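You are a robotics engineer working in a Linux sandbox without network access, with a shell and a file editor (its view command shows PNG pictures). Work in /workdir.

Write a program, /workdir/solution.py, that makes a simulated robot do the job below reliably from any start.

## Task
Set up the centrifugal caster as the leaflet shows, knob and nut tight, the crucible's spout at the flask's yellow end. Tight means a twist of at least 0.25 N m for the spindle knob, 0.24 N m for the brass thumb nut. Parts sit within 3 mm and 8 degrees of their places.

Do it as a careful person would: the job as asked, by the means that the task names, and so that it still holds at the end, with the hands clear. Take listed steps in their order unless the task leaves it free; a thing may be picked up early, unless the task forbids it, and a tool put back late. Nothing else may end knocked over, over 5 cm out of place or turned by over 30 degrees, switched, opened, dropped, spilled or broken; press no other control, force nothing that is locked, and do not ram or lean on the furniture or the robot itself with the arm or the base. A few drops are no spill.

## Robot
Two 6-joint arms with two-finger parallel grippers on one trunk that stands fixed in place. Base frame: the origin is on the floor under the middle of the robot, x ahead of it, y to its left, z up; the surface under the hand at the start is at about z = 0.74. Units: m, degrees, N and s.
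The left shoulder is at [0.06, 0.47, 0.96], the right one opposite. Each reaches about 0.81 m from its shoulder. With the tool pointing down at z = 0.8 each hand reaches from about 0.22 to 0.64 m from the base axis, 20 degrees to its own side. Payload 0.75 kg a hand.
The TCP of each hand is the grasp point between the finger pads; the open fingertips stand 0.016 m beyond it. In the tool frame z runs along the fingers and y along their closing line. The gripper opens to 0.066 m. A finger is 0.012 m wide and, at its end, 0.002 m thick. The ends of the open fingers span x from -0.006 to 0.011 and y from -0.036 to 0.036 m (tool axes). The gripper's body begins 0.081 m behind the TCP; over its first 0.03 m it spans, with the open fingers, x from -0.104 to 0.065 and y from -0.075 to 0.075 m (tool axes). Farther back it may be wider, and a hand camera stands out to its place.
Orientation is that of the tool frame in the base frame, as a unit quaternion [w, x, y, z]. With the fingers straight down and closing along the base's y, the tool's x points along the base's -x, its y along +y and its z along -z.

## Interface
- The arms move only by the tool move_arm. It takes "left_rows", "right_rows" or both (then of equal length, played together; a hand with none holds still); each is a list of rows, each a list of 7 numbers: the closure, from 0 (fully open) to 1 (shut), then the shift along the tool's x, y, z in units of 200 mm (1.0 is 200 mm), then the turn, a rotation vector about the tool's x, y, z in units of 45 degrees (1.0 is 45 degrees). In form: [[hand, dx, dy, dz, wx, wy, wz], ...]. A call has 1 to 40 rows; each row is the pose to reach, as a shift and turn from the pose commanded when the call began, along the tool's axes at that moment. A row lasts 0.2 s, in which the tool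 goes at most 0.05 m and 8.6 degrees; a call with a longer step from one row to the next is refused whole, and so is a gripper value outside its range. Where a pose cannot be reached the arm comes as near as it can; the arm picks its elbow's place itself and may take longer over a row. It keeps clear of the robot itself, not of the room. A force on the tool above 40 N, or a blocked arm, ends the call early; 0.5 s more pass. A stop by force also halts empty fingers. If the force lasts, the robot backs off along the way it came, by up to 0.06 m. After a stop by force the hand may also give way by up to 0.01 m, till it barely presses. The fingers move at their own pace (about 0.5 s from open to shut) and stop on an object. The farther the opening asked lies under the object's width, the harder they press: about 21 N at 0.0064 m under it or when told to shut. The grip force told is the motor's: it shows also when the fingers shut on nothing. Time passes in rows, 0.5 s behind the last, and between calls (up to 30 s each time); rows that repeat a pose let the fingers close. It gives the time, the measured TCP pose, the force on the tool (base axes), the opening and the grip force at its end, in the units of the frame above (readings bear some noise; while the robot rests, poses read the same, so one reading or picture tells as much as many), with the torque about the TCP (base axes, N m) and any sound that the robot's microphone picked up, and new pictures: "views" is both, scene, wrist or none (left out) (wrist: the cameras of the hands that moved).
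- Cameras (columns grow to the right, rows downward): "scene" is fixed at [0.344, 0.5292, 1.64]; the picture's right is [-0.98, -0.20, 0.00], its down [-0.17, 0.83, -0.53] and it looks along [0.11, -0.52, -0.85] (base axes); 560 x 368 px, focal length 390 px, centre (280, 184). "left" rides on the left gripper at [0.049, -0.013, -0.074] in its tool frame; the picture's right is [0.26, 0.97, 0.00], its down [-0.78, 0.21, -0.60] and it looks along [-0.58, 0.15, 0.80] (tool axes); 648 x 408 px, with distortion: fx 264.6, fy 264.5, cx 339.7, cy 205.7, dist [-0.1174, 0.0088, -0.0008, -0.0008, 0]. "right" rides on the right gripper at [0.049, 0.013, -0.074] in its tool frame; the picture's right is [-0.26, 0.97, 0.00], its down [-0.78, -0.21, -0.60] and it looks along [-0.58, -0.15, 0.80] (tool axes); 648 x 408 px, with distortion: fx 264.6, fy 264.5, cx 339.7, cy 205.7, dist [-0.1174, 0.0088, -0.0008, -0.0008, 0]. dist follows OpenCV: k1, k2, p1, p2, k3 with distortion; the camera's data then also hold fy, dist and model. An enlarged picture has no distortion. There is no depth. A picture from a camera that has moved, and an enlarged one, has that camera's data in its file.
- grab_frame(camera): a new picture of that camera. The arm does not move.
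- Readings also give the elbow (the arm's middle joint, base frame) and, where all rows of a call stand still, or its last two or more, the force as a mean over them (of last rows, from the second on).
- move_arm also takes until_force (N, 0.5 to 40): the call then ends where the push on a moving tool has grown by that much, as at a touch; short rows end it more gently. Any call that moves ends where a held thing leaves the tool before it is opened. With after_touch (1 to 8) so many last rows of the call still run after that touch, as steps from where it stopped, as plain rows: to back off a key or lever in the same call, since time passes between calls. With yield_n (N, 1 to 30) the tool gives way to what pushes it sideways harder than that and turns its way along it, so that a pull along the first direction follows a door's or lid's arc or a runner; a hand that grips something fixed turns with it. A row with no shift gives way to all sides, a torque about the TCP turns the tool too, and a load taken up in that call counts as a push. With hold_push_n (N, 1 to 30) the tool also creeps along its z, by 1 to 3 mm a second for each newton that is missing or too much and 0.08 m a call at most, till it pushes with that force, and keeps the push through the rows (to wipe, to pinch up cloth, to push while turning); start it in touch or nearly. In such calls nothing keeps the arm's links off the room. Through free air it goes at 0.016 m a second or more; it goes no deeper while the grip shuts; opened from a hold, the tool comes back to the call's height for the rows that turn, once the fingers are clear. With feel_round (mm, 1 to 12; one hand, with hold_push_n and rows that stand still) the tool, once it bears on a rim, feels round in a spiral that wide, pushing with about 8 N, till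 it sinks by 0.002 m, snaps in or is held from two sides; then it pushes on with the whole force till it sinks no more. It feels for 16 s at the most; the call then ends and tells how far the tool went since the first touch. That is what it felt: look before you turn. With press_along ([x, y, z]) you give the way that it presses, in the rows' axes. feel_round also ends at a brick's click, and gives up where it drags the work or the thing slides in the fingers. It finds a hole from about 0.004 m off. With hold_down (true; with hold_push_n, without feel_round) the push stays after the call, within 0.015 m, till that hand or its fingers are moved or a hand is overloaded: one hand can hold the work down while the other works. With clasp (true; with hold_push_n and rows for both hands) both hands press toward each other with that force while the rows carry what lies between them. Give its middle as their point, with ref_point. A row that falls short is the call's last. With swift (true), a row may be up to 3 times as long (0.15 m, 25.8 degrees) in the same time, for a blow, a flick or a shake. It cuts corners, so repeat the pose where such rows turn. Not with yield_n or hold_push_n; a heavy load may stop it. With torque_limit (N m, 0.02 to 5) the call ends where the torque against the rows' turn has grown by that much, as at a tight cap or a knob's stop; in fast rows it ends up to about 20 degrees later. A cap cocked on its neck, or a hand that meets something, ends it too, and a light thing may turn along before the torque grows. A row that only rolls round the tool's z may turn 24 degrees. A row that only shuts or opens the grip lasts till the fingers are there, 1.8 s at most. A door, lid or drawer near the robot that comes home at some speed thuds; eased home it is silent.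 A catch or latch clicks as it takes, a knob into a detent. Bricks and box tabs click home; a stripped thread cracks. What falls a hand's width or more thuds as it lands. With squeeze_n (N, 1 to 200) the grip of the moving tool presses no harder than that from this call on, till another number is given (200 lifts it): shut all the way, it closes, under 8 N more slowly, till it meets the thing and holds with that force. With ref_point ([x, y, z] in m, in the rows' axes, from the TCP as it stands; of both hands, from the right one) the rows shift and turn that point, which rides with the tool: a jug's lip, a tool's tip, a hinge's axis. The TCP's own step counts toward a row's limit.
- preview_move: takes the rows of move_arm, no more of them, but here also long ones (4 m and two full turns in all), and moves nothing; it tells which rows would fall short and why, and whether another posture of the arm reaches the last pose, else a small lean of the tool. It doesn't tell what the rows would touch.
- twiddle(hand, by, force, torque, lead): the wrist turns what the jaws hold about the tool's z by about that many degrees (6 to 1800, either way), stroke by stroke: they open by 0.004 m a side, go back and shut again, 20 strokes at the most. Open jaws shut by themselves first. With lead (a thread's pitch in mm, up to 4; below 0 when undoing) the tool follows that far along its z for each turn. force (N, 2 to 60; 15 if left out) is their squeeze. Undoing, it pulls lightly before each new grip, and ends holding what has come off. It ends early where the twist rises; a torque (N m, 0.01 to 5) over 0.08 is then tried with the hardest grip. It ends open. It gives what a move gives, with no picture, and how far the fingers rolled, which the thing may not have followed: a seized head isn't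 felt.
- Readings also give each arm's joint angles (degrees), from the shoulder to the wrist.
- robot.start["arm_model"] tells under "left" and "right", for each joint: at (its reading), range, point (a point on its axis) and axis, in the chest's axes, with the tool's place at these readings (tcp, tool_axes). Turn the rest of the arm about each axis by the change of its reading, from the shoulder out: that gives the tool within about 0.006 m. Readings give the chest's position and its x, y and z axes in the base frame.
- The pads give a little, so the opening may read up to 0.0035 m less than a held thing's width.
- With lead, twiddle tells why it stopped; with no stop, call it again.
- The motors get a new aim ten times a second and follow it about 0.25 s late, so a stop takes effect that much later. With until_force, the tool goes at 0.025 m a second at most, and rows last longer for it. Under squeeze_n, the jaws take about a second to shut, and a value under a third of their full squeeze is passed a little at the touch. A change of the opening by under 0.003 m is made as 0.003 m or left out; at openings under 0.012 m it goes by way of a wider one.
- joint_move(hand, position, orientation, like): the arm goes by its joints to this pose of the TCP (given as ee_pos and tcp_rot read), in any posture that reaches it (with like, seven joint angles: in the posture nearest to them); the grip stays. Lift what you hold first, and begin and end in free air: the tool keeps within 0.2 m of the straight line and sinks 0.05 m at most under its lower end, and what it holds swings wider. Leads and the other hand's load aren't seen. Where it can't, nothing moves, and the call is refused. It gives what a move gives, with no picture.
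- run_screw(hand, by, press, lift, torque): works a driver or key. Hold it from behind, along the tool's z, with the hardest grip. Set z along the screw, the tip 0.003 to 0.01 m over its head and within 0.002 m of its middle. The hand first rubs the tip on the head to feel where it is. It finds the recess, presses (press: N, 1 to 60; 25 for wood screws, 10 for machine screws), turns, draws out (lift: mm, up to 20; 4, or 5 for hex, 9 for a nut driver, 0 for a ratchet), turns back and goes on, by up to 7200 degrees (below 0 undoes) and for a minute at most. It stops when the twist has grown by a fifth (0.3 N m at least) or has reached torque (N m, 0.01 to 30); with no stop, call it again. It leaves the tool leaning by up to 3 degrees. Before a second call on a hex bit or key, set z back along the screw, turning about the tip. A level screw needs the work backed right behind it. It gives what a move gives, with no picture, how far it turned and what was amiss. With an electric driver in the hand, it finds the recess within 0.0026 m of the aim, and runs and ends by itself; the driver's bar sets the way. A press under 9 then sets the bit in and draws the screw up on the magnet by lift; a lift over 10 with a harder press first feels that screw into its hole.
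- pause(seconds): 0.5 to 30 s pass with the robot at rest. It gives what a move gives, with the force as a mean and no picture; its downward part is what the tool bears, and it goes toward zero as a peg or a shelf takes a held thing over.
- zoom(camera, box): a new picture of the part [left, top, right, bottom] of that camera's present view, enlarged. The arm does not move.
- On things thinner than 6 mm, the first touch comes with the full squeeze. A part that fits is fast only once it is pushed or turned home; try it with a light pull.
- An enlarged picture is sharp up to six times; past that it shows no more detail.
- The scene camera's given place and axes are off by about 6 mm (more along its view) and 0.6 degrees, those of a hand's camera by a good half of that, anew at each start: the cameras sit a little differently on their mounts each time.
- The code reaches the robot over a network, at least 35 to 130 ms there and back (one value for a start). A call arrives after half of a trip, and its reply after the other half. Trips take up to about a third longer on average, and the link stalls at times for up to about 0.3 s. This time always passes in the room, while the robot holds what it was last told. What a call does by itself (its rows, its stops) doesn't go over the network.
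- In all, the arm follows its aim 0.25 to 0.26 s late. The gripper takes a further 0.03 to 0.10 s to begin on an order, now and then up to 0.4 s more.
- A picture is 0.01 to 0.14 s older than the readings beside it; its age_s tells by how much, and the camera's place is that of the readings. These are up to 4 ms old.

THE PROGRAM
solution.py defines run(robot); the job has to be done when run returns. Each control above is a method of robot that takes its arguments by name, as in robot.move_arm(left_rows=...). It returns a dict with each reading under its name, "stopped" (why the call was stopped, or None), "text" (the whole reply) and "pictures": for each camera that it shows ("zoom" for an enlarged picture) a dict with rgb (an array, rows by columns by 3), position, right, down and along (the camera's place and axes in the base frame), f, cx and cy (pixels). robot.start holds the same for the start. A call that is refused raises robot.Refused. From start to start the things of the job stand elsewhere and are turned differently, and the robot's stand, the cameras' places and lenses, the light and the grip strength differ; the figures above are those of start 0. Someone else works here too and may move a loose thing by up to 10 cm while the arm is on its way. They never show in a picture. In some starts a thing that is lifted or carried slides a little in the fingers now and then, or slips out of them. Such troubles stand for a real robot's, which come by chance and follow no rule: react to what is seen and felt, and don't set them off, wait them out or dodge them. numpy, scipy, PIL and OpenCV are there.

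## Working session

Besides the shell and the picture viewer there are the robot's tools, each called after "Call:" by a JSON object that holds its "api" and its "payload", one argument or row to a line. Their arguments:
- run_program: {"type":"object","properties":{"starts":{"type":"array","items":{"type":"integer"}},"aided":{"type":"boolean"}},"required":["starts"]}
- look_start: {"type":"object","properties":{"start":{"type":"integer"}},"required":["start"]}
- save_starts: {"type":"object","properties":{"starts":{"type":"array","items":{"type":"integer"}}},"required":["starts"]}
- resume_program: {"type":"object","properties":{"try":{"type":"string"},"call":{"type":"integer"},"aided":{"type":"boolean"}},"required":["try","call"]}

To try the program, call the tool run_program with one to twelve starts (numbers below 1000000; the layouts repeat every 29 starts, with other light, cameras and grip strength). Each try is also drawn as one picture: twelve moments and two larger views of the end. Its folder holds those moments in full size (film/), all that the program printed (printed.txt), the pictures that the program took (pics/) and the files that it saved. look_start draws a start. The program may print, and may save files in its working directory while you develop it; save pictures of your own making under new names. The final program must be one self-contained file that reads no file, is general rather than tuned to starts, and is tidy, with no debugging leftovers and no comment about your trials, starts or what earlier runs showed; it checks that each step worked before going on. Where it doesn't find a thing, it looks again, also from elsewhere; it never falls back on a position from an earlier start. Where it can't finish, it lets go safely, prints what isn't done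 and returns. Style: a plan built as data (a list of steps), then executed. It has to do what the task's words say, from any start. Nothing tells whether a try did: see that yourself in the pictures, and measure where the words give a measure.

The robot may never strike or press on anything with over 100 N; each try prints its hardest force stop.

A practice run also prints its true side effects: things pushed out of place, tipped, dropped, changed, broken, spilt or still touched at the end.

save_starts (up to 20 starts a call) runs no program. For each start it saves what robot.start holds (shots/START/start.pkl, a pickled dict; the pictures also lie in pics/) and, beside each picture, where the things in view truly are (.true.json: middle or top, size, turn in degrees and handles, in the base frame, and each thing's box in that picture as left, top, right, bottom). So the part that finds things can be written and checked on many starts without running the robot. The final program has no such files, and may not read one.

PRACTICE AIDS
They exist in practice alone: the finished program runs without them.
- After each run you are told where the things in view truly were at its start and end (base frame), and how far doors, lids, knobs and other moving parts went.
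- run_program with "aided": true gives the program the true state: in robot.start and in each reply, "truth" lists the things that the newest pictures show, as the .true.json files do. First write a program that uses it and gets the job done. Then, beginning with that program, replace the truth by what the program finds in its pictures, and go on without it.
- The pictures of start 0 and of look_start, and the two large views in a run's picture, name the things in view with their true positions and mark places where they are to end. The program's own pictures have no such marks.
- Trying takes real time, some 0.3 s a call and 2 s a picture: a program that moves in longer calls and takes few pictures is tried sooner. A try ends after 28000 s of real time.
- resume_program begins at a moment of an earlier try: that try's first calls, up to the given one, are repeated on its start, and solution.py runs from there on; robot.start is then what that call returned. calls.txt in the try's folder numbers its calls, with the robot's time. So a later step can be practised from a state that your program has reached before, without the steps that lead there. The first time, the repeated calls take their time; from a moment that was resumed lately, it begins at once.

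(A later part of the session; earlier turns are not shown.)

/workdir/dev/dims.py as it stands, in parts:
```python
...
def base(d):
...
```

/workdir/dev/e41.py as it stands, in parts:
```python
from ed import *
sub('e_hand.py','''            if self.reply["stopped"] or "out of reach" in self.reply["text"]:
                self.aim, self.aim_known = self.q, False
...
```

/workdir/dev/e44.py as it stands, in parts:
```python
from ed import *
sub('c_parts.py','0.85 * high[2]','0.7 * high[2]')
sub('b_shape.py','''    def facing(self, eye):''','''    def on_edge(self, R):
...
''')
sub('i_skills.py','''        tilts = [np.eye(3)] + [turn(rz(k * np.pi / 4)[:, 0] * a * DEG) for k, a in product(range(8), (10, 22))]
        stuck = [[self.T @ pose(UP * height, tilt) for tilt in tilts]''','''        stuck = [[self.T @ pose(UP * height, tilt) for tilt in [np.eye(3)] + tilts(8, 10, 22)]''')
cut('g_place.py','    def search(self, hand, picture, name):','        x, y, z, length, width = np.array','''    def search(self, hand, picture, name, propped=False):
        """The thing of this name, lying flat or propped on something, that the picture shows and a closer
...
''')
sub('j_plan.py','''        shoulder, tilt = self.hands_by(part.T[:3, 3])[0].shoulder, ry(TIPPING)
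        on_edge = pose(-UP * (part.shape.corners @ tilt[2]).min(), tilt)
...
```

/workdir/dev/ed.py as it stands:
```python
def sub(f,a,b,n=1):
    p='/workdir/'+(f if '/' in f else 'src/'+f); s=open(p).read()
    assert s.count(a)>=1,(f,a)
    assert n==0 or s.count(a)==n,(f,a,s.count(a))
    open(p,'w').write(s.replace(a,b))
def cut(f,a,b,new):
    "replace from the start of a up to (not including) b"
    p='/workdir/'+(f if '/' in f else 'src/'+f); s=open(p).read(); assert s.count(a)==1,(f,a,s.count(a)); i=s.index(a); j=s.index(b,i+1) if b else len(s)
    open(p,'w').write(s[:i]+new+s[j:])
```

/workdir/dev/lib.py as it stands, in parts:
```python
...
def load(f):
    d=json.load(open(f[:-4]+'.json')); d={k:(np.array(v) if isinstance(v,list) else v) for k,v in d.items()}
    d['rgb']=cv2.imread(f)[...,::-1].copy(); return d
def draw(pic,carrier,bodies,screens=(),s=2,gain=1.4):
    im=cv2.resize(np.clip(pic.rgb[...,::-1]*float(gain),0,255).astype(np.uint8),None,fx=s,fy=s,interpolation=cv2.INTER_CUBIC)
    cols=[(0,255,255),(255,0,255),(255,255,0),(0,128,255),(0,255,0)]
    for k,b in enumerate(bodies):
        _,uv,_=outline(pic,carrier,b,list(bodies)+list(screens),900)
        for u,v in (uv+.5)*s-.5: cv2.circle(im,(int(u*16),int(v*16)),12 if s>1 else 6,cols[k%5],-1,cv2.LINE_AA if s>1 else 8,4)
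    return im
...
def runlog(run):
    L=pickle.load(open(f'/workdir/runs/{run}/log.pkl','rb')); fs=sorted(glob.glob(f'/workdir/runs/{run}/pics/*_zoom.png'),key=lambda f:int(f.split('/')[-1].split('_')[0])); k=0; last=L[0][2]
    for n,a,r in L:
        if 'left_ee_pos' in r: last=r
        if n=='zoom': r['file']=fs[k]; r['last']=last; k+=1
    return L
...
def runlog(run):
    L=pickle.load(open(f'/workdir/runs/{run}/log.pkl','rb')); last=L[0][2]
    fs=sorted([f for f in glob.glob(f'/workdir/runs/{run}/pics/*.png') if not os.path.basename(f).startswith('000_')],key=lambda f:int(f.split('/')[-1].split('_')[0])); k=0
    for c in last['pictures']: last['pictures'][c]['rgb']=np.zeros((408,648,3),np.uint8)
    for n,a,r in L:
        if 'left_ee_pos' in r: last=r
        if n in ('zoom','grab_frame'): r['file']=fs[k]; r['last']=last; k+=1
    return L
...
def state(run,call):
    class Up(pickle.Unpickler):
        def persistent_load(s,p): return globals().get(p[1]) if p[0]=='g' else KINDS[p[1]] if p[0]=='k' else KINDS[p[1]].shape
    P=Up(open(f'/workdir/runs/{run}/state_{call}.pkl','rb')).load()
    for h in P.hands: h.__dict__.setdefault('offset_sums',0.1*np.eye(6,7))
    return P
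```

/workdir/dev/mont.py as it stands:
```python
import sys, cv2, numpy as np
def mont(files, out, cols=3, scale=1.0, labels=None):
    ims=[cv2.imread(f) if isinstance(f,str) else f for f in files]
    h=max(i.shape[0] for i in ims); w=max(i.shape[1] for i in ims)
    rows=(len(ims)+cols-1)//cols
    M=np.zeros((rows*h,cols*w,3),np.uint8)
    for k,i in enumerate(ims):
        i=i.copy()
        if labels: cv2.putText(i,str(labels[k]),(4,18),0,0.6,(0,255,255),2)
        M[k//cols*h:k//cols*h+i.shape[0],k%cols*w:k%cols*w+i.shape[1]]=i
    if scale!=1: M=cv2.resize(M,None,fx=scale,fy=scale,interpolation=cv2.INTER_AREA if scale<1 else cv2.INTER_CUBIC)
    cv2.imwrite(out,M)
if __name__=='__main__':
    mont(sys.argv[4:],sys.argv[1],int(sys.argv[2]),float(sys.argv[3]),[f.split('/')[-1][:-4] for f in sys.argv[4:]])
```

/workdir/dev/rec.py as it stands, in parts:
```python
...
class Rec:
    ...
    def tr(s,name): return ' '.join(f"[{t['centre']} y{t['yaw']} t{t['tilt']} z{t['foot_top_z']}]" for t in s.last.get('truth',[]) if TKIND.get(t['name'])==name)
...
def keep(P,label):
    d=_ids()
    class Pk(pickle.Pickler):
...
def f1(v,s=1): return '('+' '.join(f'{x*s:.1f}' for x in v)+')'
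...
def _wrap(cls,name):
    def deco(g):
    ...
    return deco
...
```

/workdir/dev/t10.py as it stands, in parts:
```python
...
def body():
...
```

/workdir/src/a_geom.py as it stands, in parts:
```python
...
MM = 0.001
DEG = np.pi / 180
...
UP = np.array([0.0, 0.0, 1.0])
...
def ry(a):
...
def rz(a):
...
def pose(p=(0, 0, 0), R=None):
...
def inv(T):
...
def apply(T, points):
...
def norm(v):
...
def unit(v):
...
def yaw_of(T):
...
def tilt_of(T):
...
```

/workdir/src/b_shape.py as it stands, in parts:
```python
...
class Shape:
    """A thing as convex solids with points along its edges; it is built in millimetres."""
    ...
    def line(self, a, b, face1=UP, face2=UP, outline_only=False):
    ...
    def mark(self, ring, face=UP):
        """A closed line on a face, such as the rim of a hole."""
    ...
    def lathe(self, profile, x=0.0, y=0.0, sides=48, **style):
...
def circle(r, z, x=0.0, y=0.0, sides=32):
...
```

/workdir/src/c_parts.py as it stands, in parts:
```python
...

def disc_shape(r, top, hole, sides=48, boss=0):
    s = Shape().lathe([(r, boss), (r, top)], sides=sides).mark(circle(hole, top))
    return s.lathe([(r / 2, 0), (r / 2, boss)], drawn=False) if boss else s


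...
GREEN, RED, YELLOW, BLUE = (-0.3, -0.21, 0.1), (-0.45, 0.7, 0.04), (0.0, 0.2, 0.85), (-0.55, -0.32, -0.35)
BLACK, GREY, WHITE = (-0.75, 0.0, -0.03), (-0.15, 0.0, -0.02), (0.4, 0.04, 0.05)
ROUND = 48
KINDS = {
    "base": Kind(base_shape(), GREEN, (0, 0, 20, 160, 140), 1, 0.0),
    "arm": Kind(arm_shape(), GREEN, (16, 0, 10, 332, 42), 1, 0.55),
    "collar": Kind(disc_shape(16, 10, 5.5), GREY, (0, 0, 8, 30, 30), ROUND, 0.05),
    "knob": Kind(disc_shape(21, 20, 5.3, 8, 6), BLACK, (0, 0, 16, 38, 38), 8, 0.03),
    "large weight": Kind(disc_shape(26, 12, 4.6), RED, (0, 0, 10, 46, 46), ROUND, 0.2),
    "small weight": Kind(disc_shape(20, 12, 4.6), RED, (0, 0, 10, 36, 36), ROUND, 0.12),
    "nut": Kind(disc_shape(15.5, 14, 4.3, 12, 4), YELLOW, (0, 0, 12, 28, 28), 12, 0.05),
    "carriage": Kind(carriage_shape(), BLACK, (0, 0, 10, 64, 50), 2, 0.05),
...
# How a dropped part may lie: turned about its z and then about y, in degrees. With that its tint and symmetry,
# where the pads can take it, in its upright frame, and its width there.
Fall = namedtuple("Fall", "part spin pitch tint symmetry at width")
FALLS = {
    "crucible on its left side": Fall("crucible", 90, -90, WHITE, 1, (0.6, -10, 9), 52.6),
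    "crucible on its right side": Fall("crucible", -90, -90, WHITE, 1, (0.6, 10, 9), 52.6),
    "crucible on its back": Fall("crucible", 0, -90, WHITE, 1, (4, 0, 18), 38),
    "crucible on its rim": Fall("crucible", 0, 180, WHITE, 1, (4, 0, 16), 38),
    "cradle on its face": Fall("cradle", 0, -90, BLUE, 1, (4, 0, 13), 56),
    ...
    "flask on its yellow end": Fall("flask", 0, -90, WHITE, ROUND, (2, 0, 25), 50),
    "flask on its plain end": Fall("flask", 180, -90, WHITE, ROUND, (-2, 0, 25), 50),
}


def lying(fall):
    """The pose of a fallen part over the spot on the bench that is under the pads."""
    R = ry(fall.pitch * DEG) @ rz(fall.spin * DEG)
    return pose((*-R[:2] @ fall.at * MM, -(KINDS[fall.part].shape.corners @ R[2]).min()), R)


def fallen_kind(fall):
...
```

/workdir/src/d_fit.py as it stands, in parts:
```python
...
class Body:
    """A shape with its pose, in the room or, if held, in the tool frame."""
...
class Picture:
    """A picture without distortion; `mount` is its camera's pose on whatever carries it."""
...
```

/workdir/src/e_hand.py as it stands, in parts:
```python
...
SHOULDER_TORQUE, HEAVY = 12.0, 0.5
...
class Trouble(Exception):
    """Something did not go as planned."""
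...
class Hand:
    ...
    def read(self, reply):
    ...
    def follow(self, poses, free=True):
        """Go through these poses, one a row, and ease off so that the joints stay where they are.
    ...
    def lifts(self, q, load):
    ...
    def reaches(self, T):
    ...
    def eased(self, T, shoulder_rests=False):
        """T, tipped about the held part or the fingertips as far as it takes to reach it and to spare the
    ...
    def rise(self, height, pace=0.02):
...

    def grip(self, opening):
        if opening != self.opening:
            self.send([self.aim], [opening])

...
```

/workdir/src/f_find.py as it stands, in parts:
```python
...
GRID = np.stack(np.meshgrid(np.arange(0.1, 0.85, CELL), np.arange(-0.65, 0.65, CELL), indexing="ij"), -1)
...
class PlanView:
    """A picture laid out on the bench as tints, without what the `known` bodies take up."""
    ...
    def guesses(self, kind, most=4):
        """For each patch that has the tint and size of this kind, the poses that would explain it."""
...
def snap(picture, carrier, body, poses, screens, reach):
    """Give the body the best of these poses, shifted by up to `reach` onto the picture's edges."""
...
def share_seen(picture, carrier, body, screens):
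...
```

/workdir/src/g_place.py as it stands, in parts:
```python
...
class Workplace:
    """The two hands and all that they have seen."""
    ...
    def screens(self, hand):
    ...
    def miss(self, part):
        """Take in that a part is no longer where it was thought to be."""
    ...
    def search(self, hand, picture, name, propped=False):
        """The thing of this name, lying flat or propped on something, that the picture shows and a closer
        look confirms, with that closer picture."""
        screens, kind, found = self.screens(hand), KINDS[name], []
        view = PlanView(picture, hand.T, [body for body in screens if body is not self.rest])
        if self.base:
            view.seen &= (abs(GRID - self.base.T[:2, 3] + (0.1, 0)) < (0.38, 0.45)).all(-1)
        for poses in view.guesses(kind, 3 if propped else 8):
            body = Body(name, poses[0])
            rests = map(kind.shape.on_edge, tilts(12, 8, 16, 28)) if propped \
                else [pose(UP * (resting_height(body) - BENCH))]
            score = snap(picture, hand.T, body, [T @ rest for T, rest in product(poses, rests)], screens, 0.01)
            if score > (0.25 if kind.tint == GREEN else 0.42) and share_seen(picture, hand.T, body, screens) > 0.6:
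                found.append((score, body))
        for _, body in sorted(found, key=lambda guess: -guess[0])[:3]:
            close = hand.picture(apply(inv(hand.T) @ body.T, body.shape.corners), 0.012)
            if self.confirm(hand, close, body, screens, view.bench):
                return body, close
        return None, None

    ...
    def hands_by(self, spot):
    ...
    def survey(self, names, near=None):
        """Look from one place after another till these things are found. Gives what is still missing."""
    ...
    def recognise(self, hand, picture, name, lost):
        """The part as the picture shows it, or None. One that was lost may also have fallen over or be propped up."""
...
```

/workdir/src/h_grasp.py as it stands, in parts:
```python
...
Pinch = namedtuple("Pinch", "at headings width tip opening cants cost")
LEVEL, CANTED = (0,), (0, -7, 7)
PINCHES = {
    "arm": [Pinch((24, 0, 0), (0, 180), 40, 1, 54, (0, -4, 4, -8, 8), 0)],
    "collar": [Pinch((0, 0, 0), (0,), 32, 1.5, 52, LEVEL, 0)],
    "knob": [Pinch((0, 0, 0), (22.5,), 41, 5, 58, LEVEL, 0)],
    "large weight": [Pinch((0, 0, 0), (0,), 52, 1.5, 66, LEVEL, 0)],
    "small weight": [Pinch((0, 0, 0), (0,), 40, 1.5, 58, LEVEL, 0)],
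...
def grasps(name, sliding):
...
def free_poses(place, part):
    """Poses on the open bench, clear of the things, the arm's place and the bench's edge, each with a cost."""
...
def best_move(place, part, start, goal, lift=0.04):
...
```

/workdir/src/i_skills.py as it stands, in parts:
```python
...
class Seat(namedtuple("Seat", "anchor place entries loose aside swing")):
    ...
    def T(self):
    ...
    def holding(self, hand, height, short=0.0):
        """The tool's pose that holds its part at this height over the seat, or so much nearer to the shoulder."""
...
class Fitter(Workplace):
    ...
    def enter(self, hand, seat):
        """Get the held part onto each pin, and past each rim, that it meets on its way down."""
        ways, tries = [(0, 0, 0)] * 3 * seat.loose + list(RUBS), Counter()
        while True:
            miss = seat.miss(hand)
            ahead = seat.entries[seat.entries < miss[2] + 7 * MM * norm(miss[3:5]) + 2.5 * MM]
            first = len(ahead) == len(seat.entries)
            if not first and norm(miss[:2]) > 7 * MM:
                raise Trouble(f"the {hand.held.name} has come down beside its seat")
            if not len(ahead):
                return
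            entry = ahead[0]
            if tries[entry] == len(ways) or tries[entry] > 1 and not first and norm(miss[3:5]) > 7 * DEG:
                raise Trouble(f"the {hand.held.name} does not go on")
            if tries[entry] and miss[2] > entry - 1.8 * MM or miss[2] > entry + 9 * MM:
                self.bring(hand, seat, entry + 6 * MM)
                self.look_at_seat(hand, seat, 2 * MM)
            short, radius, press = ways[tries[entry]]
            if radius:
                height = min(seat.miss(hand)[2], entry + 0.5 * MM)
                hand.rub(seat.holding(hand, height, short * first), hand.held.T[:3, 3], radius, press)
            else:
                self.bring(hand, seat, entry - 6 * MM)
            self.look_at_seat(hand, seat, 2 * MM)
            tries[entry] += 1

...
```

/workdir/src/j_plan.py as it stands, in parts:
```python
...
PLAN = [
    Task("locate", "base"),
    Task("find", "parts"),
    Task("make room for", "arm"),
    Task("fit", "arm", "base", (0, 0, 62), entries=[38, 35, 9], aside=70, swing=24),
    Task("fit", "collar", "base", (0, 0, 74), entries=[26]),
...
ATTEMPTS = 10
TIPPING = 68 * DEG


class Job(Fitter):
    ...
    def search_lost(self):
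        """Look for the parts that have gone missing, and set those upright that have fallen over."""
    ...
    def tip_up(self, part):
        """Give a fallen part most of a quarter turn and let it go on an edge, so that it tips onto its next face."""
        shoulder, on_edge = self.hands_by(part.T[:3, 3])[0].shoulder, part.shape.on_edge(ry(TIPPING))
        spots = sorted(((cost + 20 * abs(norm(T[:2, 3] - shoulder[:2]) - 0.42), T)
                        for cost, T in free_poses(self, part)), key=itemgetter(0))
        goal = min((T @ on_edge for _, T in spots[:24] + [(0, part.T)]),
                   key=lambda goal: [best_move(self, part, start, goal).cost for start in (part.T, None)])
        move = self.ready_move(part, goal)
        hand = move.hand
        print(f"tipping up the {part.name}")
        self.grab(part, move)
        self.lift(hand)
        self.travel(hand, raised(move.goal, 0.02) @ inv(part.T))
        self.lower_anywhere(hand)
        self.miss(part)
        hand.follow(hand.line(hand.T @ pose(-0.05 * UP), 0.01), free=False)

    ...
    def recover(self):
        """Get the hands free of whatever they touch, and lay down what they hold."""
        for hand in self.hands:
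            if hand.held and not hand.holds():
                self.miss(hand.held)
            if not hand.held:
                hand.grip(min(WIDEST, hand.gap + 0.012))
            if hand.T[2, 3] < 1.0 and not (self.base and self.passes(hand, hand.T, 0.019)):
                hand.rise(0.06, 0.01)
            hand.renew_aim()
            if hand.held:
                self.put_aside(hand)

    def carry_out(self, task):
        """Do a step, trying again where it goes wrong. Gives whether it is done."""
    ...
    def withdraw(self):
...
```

View /workdir/dev/a.png

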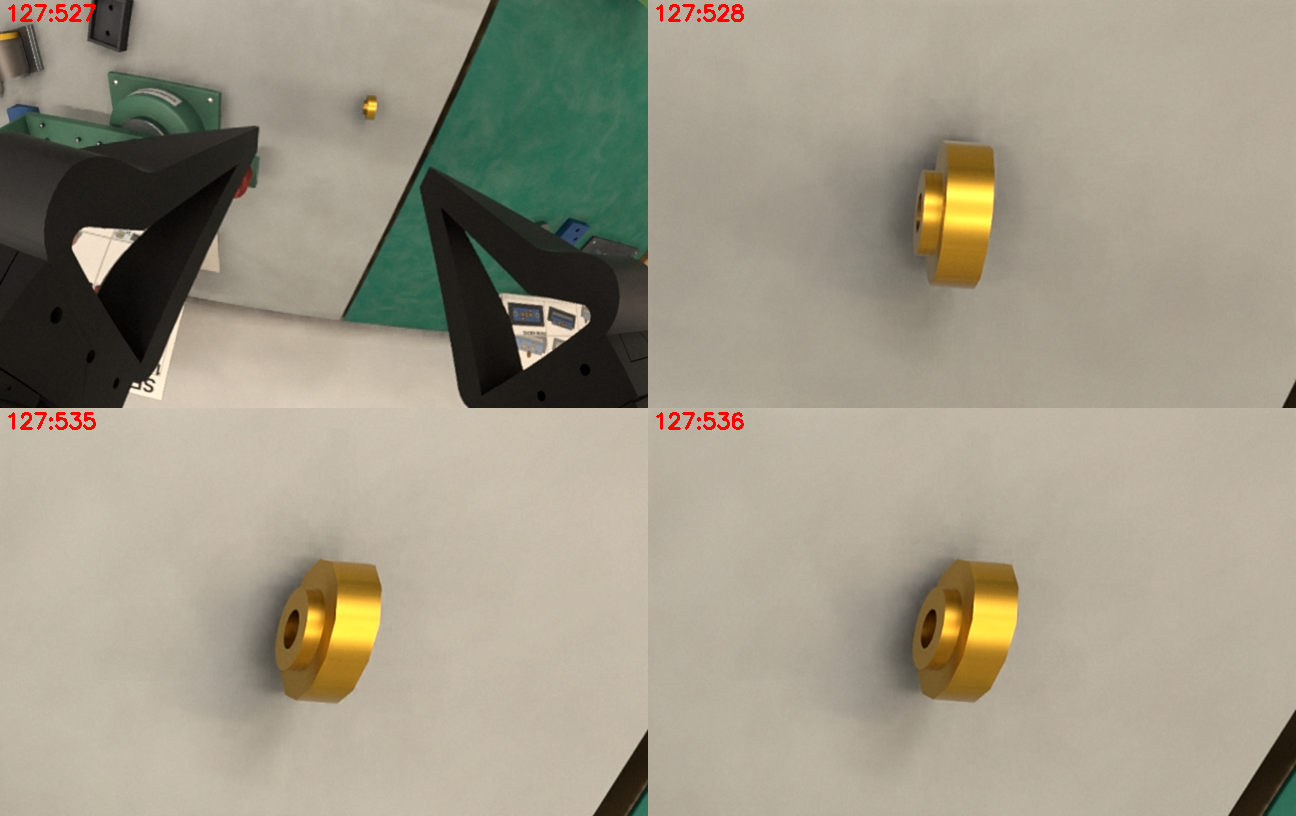

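```bash
cd /workdir/dev; cat > e200.py <<'E'
from ed import *
sub('c_parts.py','''def disc_shape(r, top, hole, sides=48, boss=0):
    s = Shape().lathe([(r, boss), (r, top)], sides=sides).mark(circle(hole, top))
    return s.lathe([(r / 2, 0), (r / 2, boss)], drawn=False) if boss else s
''','''def disc_shape(r, top, hole, sides=48, boss=(0, 0)):
    s = Shape().lathe([(r, boss[1]), (r, top)], sides=sides).mark(circle(hole, top)).mark(circle(hole, 0), -UP)
    return s.lathe([(boss[0], 0), boss], sides=24) if any(boss) else s
''')
sub('c_parts.py','disc_shape(21, 20, 5.3, 8, 6)','disc_shape(21, 20, 5.3, 8, (12, 6))')
sub('c_parts.py','disc_shape(15.5, 14, 4.3, 12, 4)','disc_shape(15.5, 14, 4.3, 12, (9, 4))')
sub('c_parts.py','''# where the pads can take it, in its upright frame, and its width there.
Fall = namedtuple("Fall", "part spin pitch tint symmetry at width")''','''# where the pads can take it, in its upright frame, its width there, and the turn that tips it onto its next face.
Fall = namedtuple("Fall", "part spin pitch tint symmetry at width tipping", defaults=[68])''')
sub('c_parts.py','''    "flask on its plain end": Fall("flask", 180, -90, WHITE, ROUND, (-2, 0, 25), 50),
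''','''    "flask on its plain end": Fall("flask", 180, -90, WHITE, ROUND, (-2, 0, 25), 50),
    "collar on its rim": Fall("collar", 0, -90, GREY, 2, (0, 0, 5), 32),
    "large weight on its rim": Fall("large weight", 0, -90, RED, 2, (0, 0, 6), 52),
    "small weight on its rim": Fall("small weight", 0, -90, RED, 2, (0, 0, 6), 40),
    "knob on its rim": Fall("knob", 22.5, -90, BLACK, 1, (0, 0, 13), 41),
    "knob on its head": Fall("knob", 22.5, 180, BLACK, 8, (0, 0, 12), 41, 84),
    "nut on its rim": Fall("nut", 15, -90, YELLOW, 1, (0, 0, 9), 30.5),
    "nut on its head": Fall("nut", 15, 180, YELLOW, 12, (0, 0, 8), 30.5, 84),
''')
sub('j_plan.py','TIPPING = 68 * DEG\n','')
sub('j_plan.py','''        shoulder, on_edge = self.hands_by(part.T[:3, 3])[0].shoulder, part.shape.on_edge(ry(TIPPING))
''','''        shoulder = self.hands_by(part.T[:3, 3])[0].shoulder
        on_edge = part.shape.on_edge(ry(FALLS[part.name].tipping * DEG))
''')
sub('j_plan.py','''                hand.rise(0.06, 0.01)
''','''                hand.draw_near()
                hand.rise(0.06, 0.01)
''')
sub('e_hand.py','''    def grip(self, opening):''','''    def draw_near(self):
        """Draw a load that the shoulder cannot lift from here nearer, over whatever bears it."""
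        for _ in range(20):
            if self.held and not self.lifts(self.q, self.load):
                nearer = 0.012 * unit((self.shoulder - self.T[:3, 3]) * (1, 1, 0)) + 6 * MM * UP
                self.follow(self.line(pose(nearer) @ self.T, 6 * MM), free=False)

    def grip(self, opening):''')
sub('i_skills.py','''                raise Trouble(f"the {hand.held.name} does not go on")
''','''                raise Trouble(f"the {hand.held.name} does not go on")
            if not hand.reaches(hand.eased(seat.holding(hand, entry))):
                raise Trouble(f"the {hand.held.name} has swung too far in the fingers")
''')
E
PYTHONPATH=. python3 e200.py; sed -n 118,135p ../src/b_shape.py; cat mk.sh; grep -n "def keep" -B2 -A25 *.py | head -70; grep -n "_wrap(Hand" -A7 dbg.py 2>/dev/null | head -60; ls
```

```text
def circle(r, z, x=0.0, y=0.0, sides=32):
    a = np.arange(sides) * 2 * np.pi / sides
    return np.c_[x + r * np.cos(a), y + r * np.sin(a), np.full(sides, z)]


def oblong(x0, x1, y0, y1, z, r=0.0):
    """A rectangle, with its corners rounded by r."""
    middles = [(x1 - r, y1 - r), (x0 + r, y1 - r), (x0 + r, y0 + r), (x1 - r, y0 + r)]
    return np.array([(x + r * np.cos(a), y + r * np.sin(a), z) for k, (x, y) in enumerate(middles)
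                     for a in (k + np.linspace(0, 1, 6 if r else 1)) * np.pi / 2])


#!/bin/bash
cd /workdir
if [ -z "$1" ]; then cat src/*.py > solution.py; else cat src/*.py dev/rec.py "$@" > solution.py; fi
python3 -c "exec(open('solution.py').read())"
rec.py-31-    for k,v in KINDS.items(): d[id(v)]=('k',k); d[id(v.shape)]=('s',k)
rec.py-32-    return d
rec.py:33:def keep(P,label):
rec.py-34-    d=_ids()
rec.py-35-    class Pk(pickle.Pickler):
rec.py-36-        def persistent_id(s,o): return d.get(id(o))
rec.py-37-    Pk(open(f'state_{R.n}.pkl','wb')).dump(P); print(f'== {label}: call {R.n} t={R.time}')
rec.py-38-def restore(run,call):
rec.py-39-    class Up(pickle.Unpickler):
rec.py-40-        def persistent_load(s,p): return globals()[p[1]] if p[0]=='g' else KINDS[p[1]] if p[0]=='k' else KINDS[p[1]].shape
rec.py-41-    R.call0=call
rec.py-42-    P=Up(open(f'/workdir/runs/{run}/state_{call}.pkl','rb')).load()
rec.py-43-    for h in P.hands: h.__dict__.setdefault('offset_sums',0.1*np.eye(6,7))
rec.py-44-    return P
rec.py-45-def f1(v,s=1): return '('+' '.join(f'{x*s:.1f}' for x in v)+')'
rec.py-46-def dpose(A,B): return f1(B[:3,3]-A[:3,3],1e3)+f1(rotvec(B[:3,:3]@A[:3,:3].T),1/DEG)
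rec.py-47-def ft(h): return f"F{f1(h.reply[h.side+'_wrist_force'])} M{h.reply[h.side+'_ft_torque']} gap {h.gap*1e3:.1f}/{h.reply[h.side+'_gripper_force']}"
rec.py-48-def _wrap(cls,name):
rec.py-49-    def deco(g):
rec.py-50-        old=getattr(cls,name); setattr(cls,name,lambda *a,**k:g(old,*a,**k))
rec.py-51-    return deco
rec.py-52-@_wrap(Hand,'follow')
rec.py-53-def _(old,h,poses,*a,**k):
rec.py-54-    try: return old(h,poses,*a,**k)
rec.py-55-    finally: print(f'  {R.n} {h.side[0]} follow {len(poses)} to {f1(poses[-1][:3,3],1e3)} miss {dpose(poses[-1],h.T)} {ft(h)}')
rec.py-56-@_wrap(Hand,'rub')
rec.py-57-def _(old,h,T,point,r,p):
rec.py-58-    a=apply(h.T,point)-apply(T,point); old(h,T,point,r,p); print(f'  {R.n} {h.side[0]} rub {r*1e3:.1f} {f1(a,1e3)}->{f1(apply(h.T,point)-apply(T,point),1e3)} tilt {tilt_of(h.T@h.held.T)/DEG:.1f} {ft(h)}')
a.png
b.png
bases.pkl
bases2.pkl
cal.py
cfg.py
cmp.py
conf1.pkl
conf2.pkl
core0.py
dims.json
dims.py
drop.py
e1.py
e10.py
e11.py
e12.py
e13.py
e2.py
e200.py
e3.pkl
e3.py
e30.py
e31.py
e36.py
e37.py
e38.py
e39.py
e4.py
e40.py
e41.py
e42.py
e43.py
e44.py
e5.py
e6.py
e7.py
e8.py
e9.py
ed.py
full.py
held.pkl
jt.py
knock.py
l.sh
leaf.pkl
lg.sh
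lib.py
m0.png
m1.png
m2.png
mk.sh
mont.py
mounts12.pkl
moved.py
o1.txt
o2.txt
prop.py
rec.py
replay.py
rp.py
rubs.py
show.py
shows.py
sim.py
sum.sh
t1.py
t10.py
t100.py
t11.py
t12.py
t13.py
t14.py
t15.py
t16.py
t16_0.pkl
t16_1.pkl
t17.py
t2.py
t20.py
t21.py
t22.py
t23.py
t24.py
t25.py
t26.py
t3.py
t30.py
t31.py
t32.py
t33.py
t34.py
t35.py
t36.py
t4.py
t40.py
t41.py
t42.py
t43.py
t44.py
t5.py
t50.py
t51.py
t52.py
t53.py
t54.py
t55.py
t56.py
t57.py
t58.py
t59.py
t6.py
t60.py
t61.py
t62.py
t63.py
t64.py
t65.py
t66.py
t67.py
t68.py
t69.py
t7.py
t70.py
t71.py
t72.py
t73.py
t74.py
t75.py
t76.py
t77.py
t78.py
t8.py
t9.py
t90.py
t91.py
t92.py
t93.py
t94.py
tq.py
tr.py
x.py
x_fric.py
x_sq.py
```

```bash
cd /workdir/dev; cat > e201.py <<'E'
from ed import *
sub('e_hand.py','''            if self.held and not self.lifts(self.q, self.load):
                nearer''','''            if self.load > HEAVY and not self.lifts(self.q, self.load):
                nearer''')
E
PYTHONPATH=. python3 e201.py; cat > t101.py <<'E'
from lib import *
L=runlog('050_start127'); P=state('050_start127',521); h=P.hands[0]
P.miss(h.held)
ims=[]
old=Workplace.confirm
def conf(s,hand,pic,body,screens,bench):
    ok=old(s,hand,pic,body,screens,bench); print('  ',body.name,ok,f'{body.support:.2f}/{body.seen}',(body.T[:3,3]*1e3).round(1),round(yaw_of(body.T)/DEG),round(tilt_of(body.T)/DEG)); 
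    ims.append(draw(pic,hand.T,[body],s=1)[100:320,200:450]); return ok
Workplace.confirm=conf
for a,b in ((527,528),(534,535),(546,547)):
    h.read(L[a][2]['last']); pic=Picture(load(L[a][2]['file']),h.mount)
    h.picture=lambda *x:Picture(load(L[b][2]['file']),h.mount)
    t=time.time(); B=P.recognise(h,pic,'nut',True); print(a,B and (B.name,(B.T[:3,3]*1e3).round(1),round(yaw_of(B.T)/DEG)),round(time.time()-t,1))
    if B: keepB=B
while len(ims)%5: ims.append(ims[0]*0)
cv2.imwrite('a.png',np.vstack([np.hstack(ims[i:i+5]) for i in range(0,len(ims),5)]))
for name in [n for n in FALLS if FALLS[n].part in('nut','knob','collar','large weight','small weight')]:
    part=Body(name,keepB.T); P.loose.append(part); t=time.time()
    shoulder=h.shoulder; on_edge=part.shape.on_edge(ry(FALLS[name].tipping*DEG))
    spots = sorted(((cost + 20 * abs(norm(T[:2, 3] - shoulder[:2]) - 0.42), T) for cost, T in free_poses(P, part)), key=itemgetter(0))
    costs=min([best_move(P, part, start, T@on_edge).cost for start in (part.T, None)] for _, T in spots[:24] + [(0, part.T)])
    print(name,len(grasps(name,False)),np.round(costs,1),np.round(KINDS[name].patch,1),round(time.time()-t,1)); P.loose.remove(part)
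E
python3 t101.py
```

```text
   nut False 0.23/131 [465.  290.2 716.7] 11 15
527 None 2.1
   nut False 0.24/136 [459.8 275.  749.9] 14 4
   nut on its rim True 0.93/153 [460.8 281.7 742. ] -79 6
   nut False 0.31/126 [462.7 283.7 744.7] -2 28
   nut False 0.00/0 [501.3  76.3 744.7] -5 15
534 ('nut on its rim', array([461. , 282.6, 740. ]), -79) 2.2
   nut False 0.34/131 [456.9 285.  759. ] 10 37
546 None 1.4
collar on its rim 38 [1.3 0.7] [-0.   0.  22.4  9.  28.8] 3.7
large weight on its rim 38 [1.3 0.6] [ 0.   0.  36.4 10.8 46.8] 4.4
small weight on its rim 38 [1.2 0.6] [-0.   0.  28.  10.8 36. ] 3.9
knob on its rim 38 [1.3 0.6] [ 3.   0.  27.2 18.  34.9] 2.1
knob on its head 38 [2.2 1.5] [ 0.   0.  14.  34.9 34.9] 8.9
nut on its rim 38 [1.3 0.6] [ 2.   0.  21.  12.6 26.9] 1.9
nut on its head 38 [2.4 1.6] [ 0.   0.   9.8 26.9 26.9] 7.3
```

View /workdir/dev/a.png

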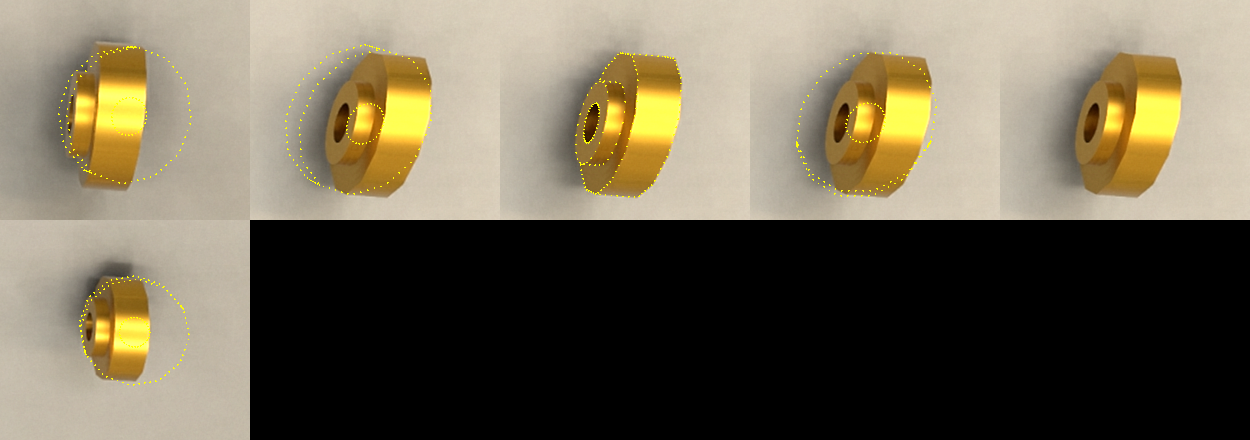

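```bash
cd /workdir/dev; cat > t102.py <<'E'
from lib import *
L=runlog('050_start127'); P=state('050_start127',521); h=P.hands[0]
P.miss(h.held)
for a in (527,530,532,534,538,540,542,544,546,549):
    h.read(L[a][2]['last']); pic=Picture(load(L[a][2]['file']),h.mount); screens=P.screens(h)
    view=PlanView(pic,h.T,screens); kind=KINDS['nut on its rim']; out=[]
    view.seen &= (abs(GRID - P.base.T[:2, 3] + (0.1, 0)) < (0.38, 0.45)).all(-1)
    for poses in view.guesses(kind,8):
        b=Body('nut on its rim',poses[0]); s=snap(pic,h.T,b,poses,screens,0.01)
        out.append(f"{len(poses)} {(b.T[:2,3]*1e3).round()} y{yaw_of(b.T)/DEG:.0f} s{s:.2f} sh{share_seen(pic,h.T,b,screens):.2f}")
    b=Body('nut on its rim',pose((.461,.2826,.74),rz(-79*DEG))); sh=share_seen(pic,h.T,b,screens); s=snap(pic,h.T,b,[b.T],screens,0.01)
    cell=np.unravel_index((view.tints[...,2]*(norm(GRID-(.461,.283))<0.04)).argmax(),GRID.shape[:2])
    print(a,out[:3],f'true s{s:.2f} sh{sh:.2f}',view.tints[cell[0]-1:cell[0]+2,cell[1]].round(2).tolist())
E
python3 t102.py
```

```text
527 ['36 [457. 281.] y-80 s0.41 sh1.00', '32 [812. 389.] y110 s0.30 sh1.00', '36 [827. 255.] y40 s0.01 sh1.00'] true s0.42 sh1.00 [[0.009999999776482582, 0.17000000178813934, 0.7400000095367432], [-0.3700000047683716, 0.2199999988079071, 0.8899999856948853], [-0.49000000953674316, 0.23000000417232513, 0.800000011920929]]
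530 ['36 [456. 280.] y-80 s0.44 sh1.00', '20 [470. 219.] y20 s0.48 sh0.00', '32 [801. 301.] y20 s0.01 sh1.00'] true s0.45 sh1.00 [[-0.05000000074505806, 0.1599999964237213, 0.7400000095367432], [-0.3700000047683716, 0.23000000417232513, 0.8700000047683716], [-0.46000000834465027, 0.23999999463558197, 0.8199999928474426]]
532 ['20 [457. 283.] y110 s0.35 sh1.00', '14 [401. 130.] y-90 s0.54 sh0.00', '18 [400. 381.] y-100 s0.30 sh0.33'] true s0.35 sh1.00 [[-0.7099999785423279, 0.23000000417232513, 0.8399999737739563], [-0.5, 0.2199999988079071, 0.8700000047683716], [-0.07000000029802322, 0.18000000715255737, 0.6700000166893005]]
534 ['36 [459. 281.] y100 s0.58 sh1.00', '36 [816. 397.] y-110 s0.14 sh1.00', '36 [828. 250.] y150 s0.01 sh1.00'] true s0.53 sh1.00 [[-0.6000000238418579, 0.30000001192092896, 1.100000023841858], [-0.8100000023841858, 0.3499999940395355, 1.1699999570846558], [-0.8299999833106995, 0.33000001311302185, 1.0800000429153442]]
538 ['14 [634. 208.] y-100 s0.54 sh0.00', '32 [817. 392.] y90 s0.26 sh1.00', '36 [832. 266.] y-90 s0.01 sh1.00'] true s0.62 sh0.64 [[-0.07000000029802322, 0.17000000178813934, 0.7699999809265137], [-0.6499999761581421, 0.25, 0.8999999761581421], [-0.7900000214576721, 0.23999999463558197, 0.7799999713897705]]
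540 ['10 [466. 273.] y170 s0.49 sh0.00', '36 [812. 149.] y-10 s0.01 sh1.00', '18 [470.  -0.] y-160 s0.45 sh0.00'] true s0.60 sh0.25 [[-0.6899999976158142, 0.23000000417232513, 0.7900000214576721], [-0.5299999713897705, 0.23000000417232513, 0.8399999737739563], [-0.17000000178813934, 0.20000000298023224, 0.6700000166893005]]
542 ['16 [459. 279.] y-80 s0.51 sh1.00', '18 [330. 230.] y-160 s0.45 sh0.00'] true s0.50 sh1.00 [[-0.2800000011920929, 0.20000000298023224, 0.800000011920929], [-0.44999998807907104, 0.23000000417232513, 0.8399999737739563], [-0.5, 0.23000000417232513, 0.7099999785423279]]
544 ['36 [455. 278.] y-80 s0.66 sh1.00', '18 [531. 357.] y-90 s0.59 sh0.00', '32 [820. 403.] y-10 s0.14 sh1.00'] true s0.64 sh1.00 [[0.019999999552965164, 0.20000000298023224, 0.7300000190734863], [-0.3199999928474426, 0.2199999988079071, 0.8899999856948853], [-0.4699999988079071, 0.23000000417232513, 0.8299999833106995]]
546 ['22 [462. 284.] y100 s0.36 sh1.00', '18 [ 97. 235.] y140 s0.06 sh0.08', '18 [334.  27.] y-90 s0.54 sh0.00'] true s0.37 sh1.00 [[-0.7900000214576721, 0.23999999463558197, 0.7599999904632568], [-0.7099999785423279, 0.23999999463558197, 0.9300000071525574], [-0.4000000059604645, 0.2199999988079071, 0.8600000143051147]]
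549 ['14 [672. 331.] y-100 s0.54 sh0.00', '32 [831. 404.] y-10 s0.13 sh1.00', '32 [821. 383.] y-90 s0.61 sh1.00'] true s-1.00 sh0.00 []
```

```bash
cd /workdir/dev; cat > e202.py <<'E'
from ed import *
sub('g_place.py','''            if score > (0.25 if kind.tint == GREEN else 0.42) and share_seen(picture, hand.T, body, screens) > 0.6:
''','''            enough = 0.25 if kind.tint == GREEN else 0.32 if name in FALLS else 0.42
            if score > enough and share_seen(picture, hand.T, body, screens) > 0.6:
''')
E
PYTHONPATH=. python3 e202.py
cat > knock2.py <<'E'
def knock(P,part,fall):
    name='knock %s %d %d'%fall[:3]; KINDS[name]=fallen_kind(fall)
    PINCHES[name]=[Pinch(apply(lying(fall), np.array(fall.at) * MM) / MM, (0, 180), fall.width, 2,min(66, fall.width + 18), LEVEL, 0)]
    U=part.T@lying(FALLS[part.name]) if part.name in FALLS else part.T
    b=Body(name,U@inv(lying(fall))); assert tilt_of(b.T)<0.1,(part.name,name)
    P.loose.remove(part); P.loose.append(b); FALLS[name]=fall
    try: P.tip_up(b)
    finally: del FALLS[name]
@_wrap(Workplace,'search')
def _(old,P,h,pic,name,*a):
    b,c=old(P,h,pic,name,*a)
    if b: print(f'  {R.n} FOUND {name} {a} sup {b.support:.2f}/{b.seen} at {f1(b.T[:3,3],1e3)} yaw {yaw_of(b.T)/DEG:.0f} tilt {tilt_of(b.T)/DEG:.0f} true {R.tr(FALLS[name].part if name in FALLS else name)}')
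    return b,c
@_wrap(Job,'tip_up')
def _(old,P,part):
    if not part.name.startswith('knock'): print(f'[{R.n}] tip {part.name}',file=R.out)
    return old(P,part)
_bad=[0]
@_wrap(Hand,'rub')
def _(old,h,T,point,r,p):
    if _bad[0] and h.load>HEAVY:
        _bad[0]-=1; T=pose((h.T@h.held.T)[:3,1]*(r+3*MM))@T
    return old(h,T,point,r,p)
@_wrap(Job,'recover')
def _(old,P):
    _bad[0]=0; return old(P)
def up(name,spin,tint,sym,z,w): return Fall(name,spin,0,tint,sym,(0,0,z),w,88)
KN={'nut':[up('nut',15,YELLOW,12,9,30.5),Fall('nut',195,90,YELLOW,1,(0,0,9),30.5)],
    'knob':[up('knob',22.5,BLACK,8,13,41),Fall('knob',202.5,90,BLACK,1,(0,0,13),41)],
    'collar':[up('collar',0,GREY,ROUND,5,32)],'small weight':[up('small weight',0,RED,ROUND,6,40)],'large weight':[up('large weight',0,RED,ROUND,6,52)]}
def main(R):
    R.troubles=0; t0=time.time(); P=Job(R); P.k=2
    for task in PLAN[:2]: P.carry_out(task)
    x,y=P.base.T[:2,3]
    if x>0.52:
        _bad[0]=4
        while P.k<4:
            task=PLAN[P.k]
            if not P.carry_out(task): break
            P.k+=1; keep(P,f'DONE {task.action} {task.part}')
        P.withdraw(); print(f'steps {P.k}/4 calls {R.n} real {time.time()-t0:.0f}',file=R.out); return
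    for name in (('nut','collar') if y<-0.06 else ('knob',) if y<0.03 else ('small weight','large weight')):
        keep(P,'BEFORE '+name)
        try:
            for j,fall in enumerate(KN[name]):
                if j:
                    if P.survey([name],P.lost[-1].T[:3,3]): raise Trouble('not seen between')
                    P.lost.pop()
                knock(P,[b for b in P.loose if b.name.startswith(name)][0],fall)
            print(f'[{R.n}] knocked {name} {R.tr(name)}',file=R.out)
        except (Trouble,AssertionError) as e:
            print(f'[{R.n}] knock {name} failed: {e}',file=R.out); P.recover()
            for L in (P.loose,P.lost):
                for b in list(L):
                    if b.name.startswith('knock'): L.remove(b); P.lost.append(Body(name,b.T))
            if 'not seen' in str(e): P.lost=[]; continue
        for attempt in range(2):
            keep(P,'LOST '+name)
            try:
                P.recover(); P.search_lost()
                if P.lost: print(f'[{R.n}] NOT SEEN {name}',file=R.out); P.lost=[]
                else: print(f'[{R.n}] upright {name} true {R.tr(name)}',file=R.out)
                break
            except Trouble as e: print(f'[{R.n}] {e}',file=R.out)
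        if time.time()-t0>600: break
    print(f'calls {R.n} real {time.time()-t0:.0f}',file=R.out)
E
cd ..; dev/mk.sh dev/full.py dev/knock2.py
```

```text
(no output)
```

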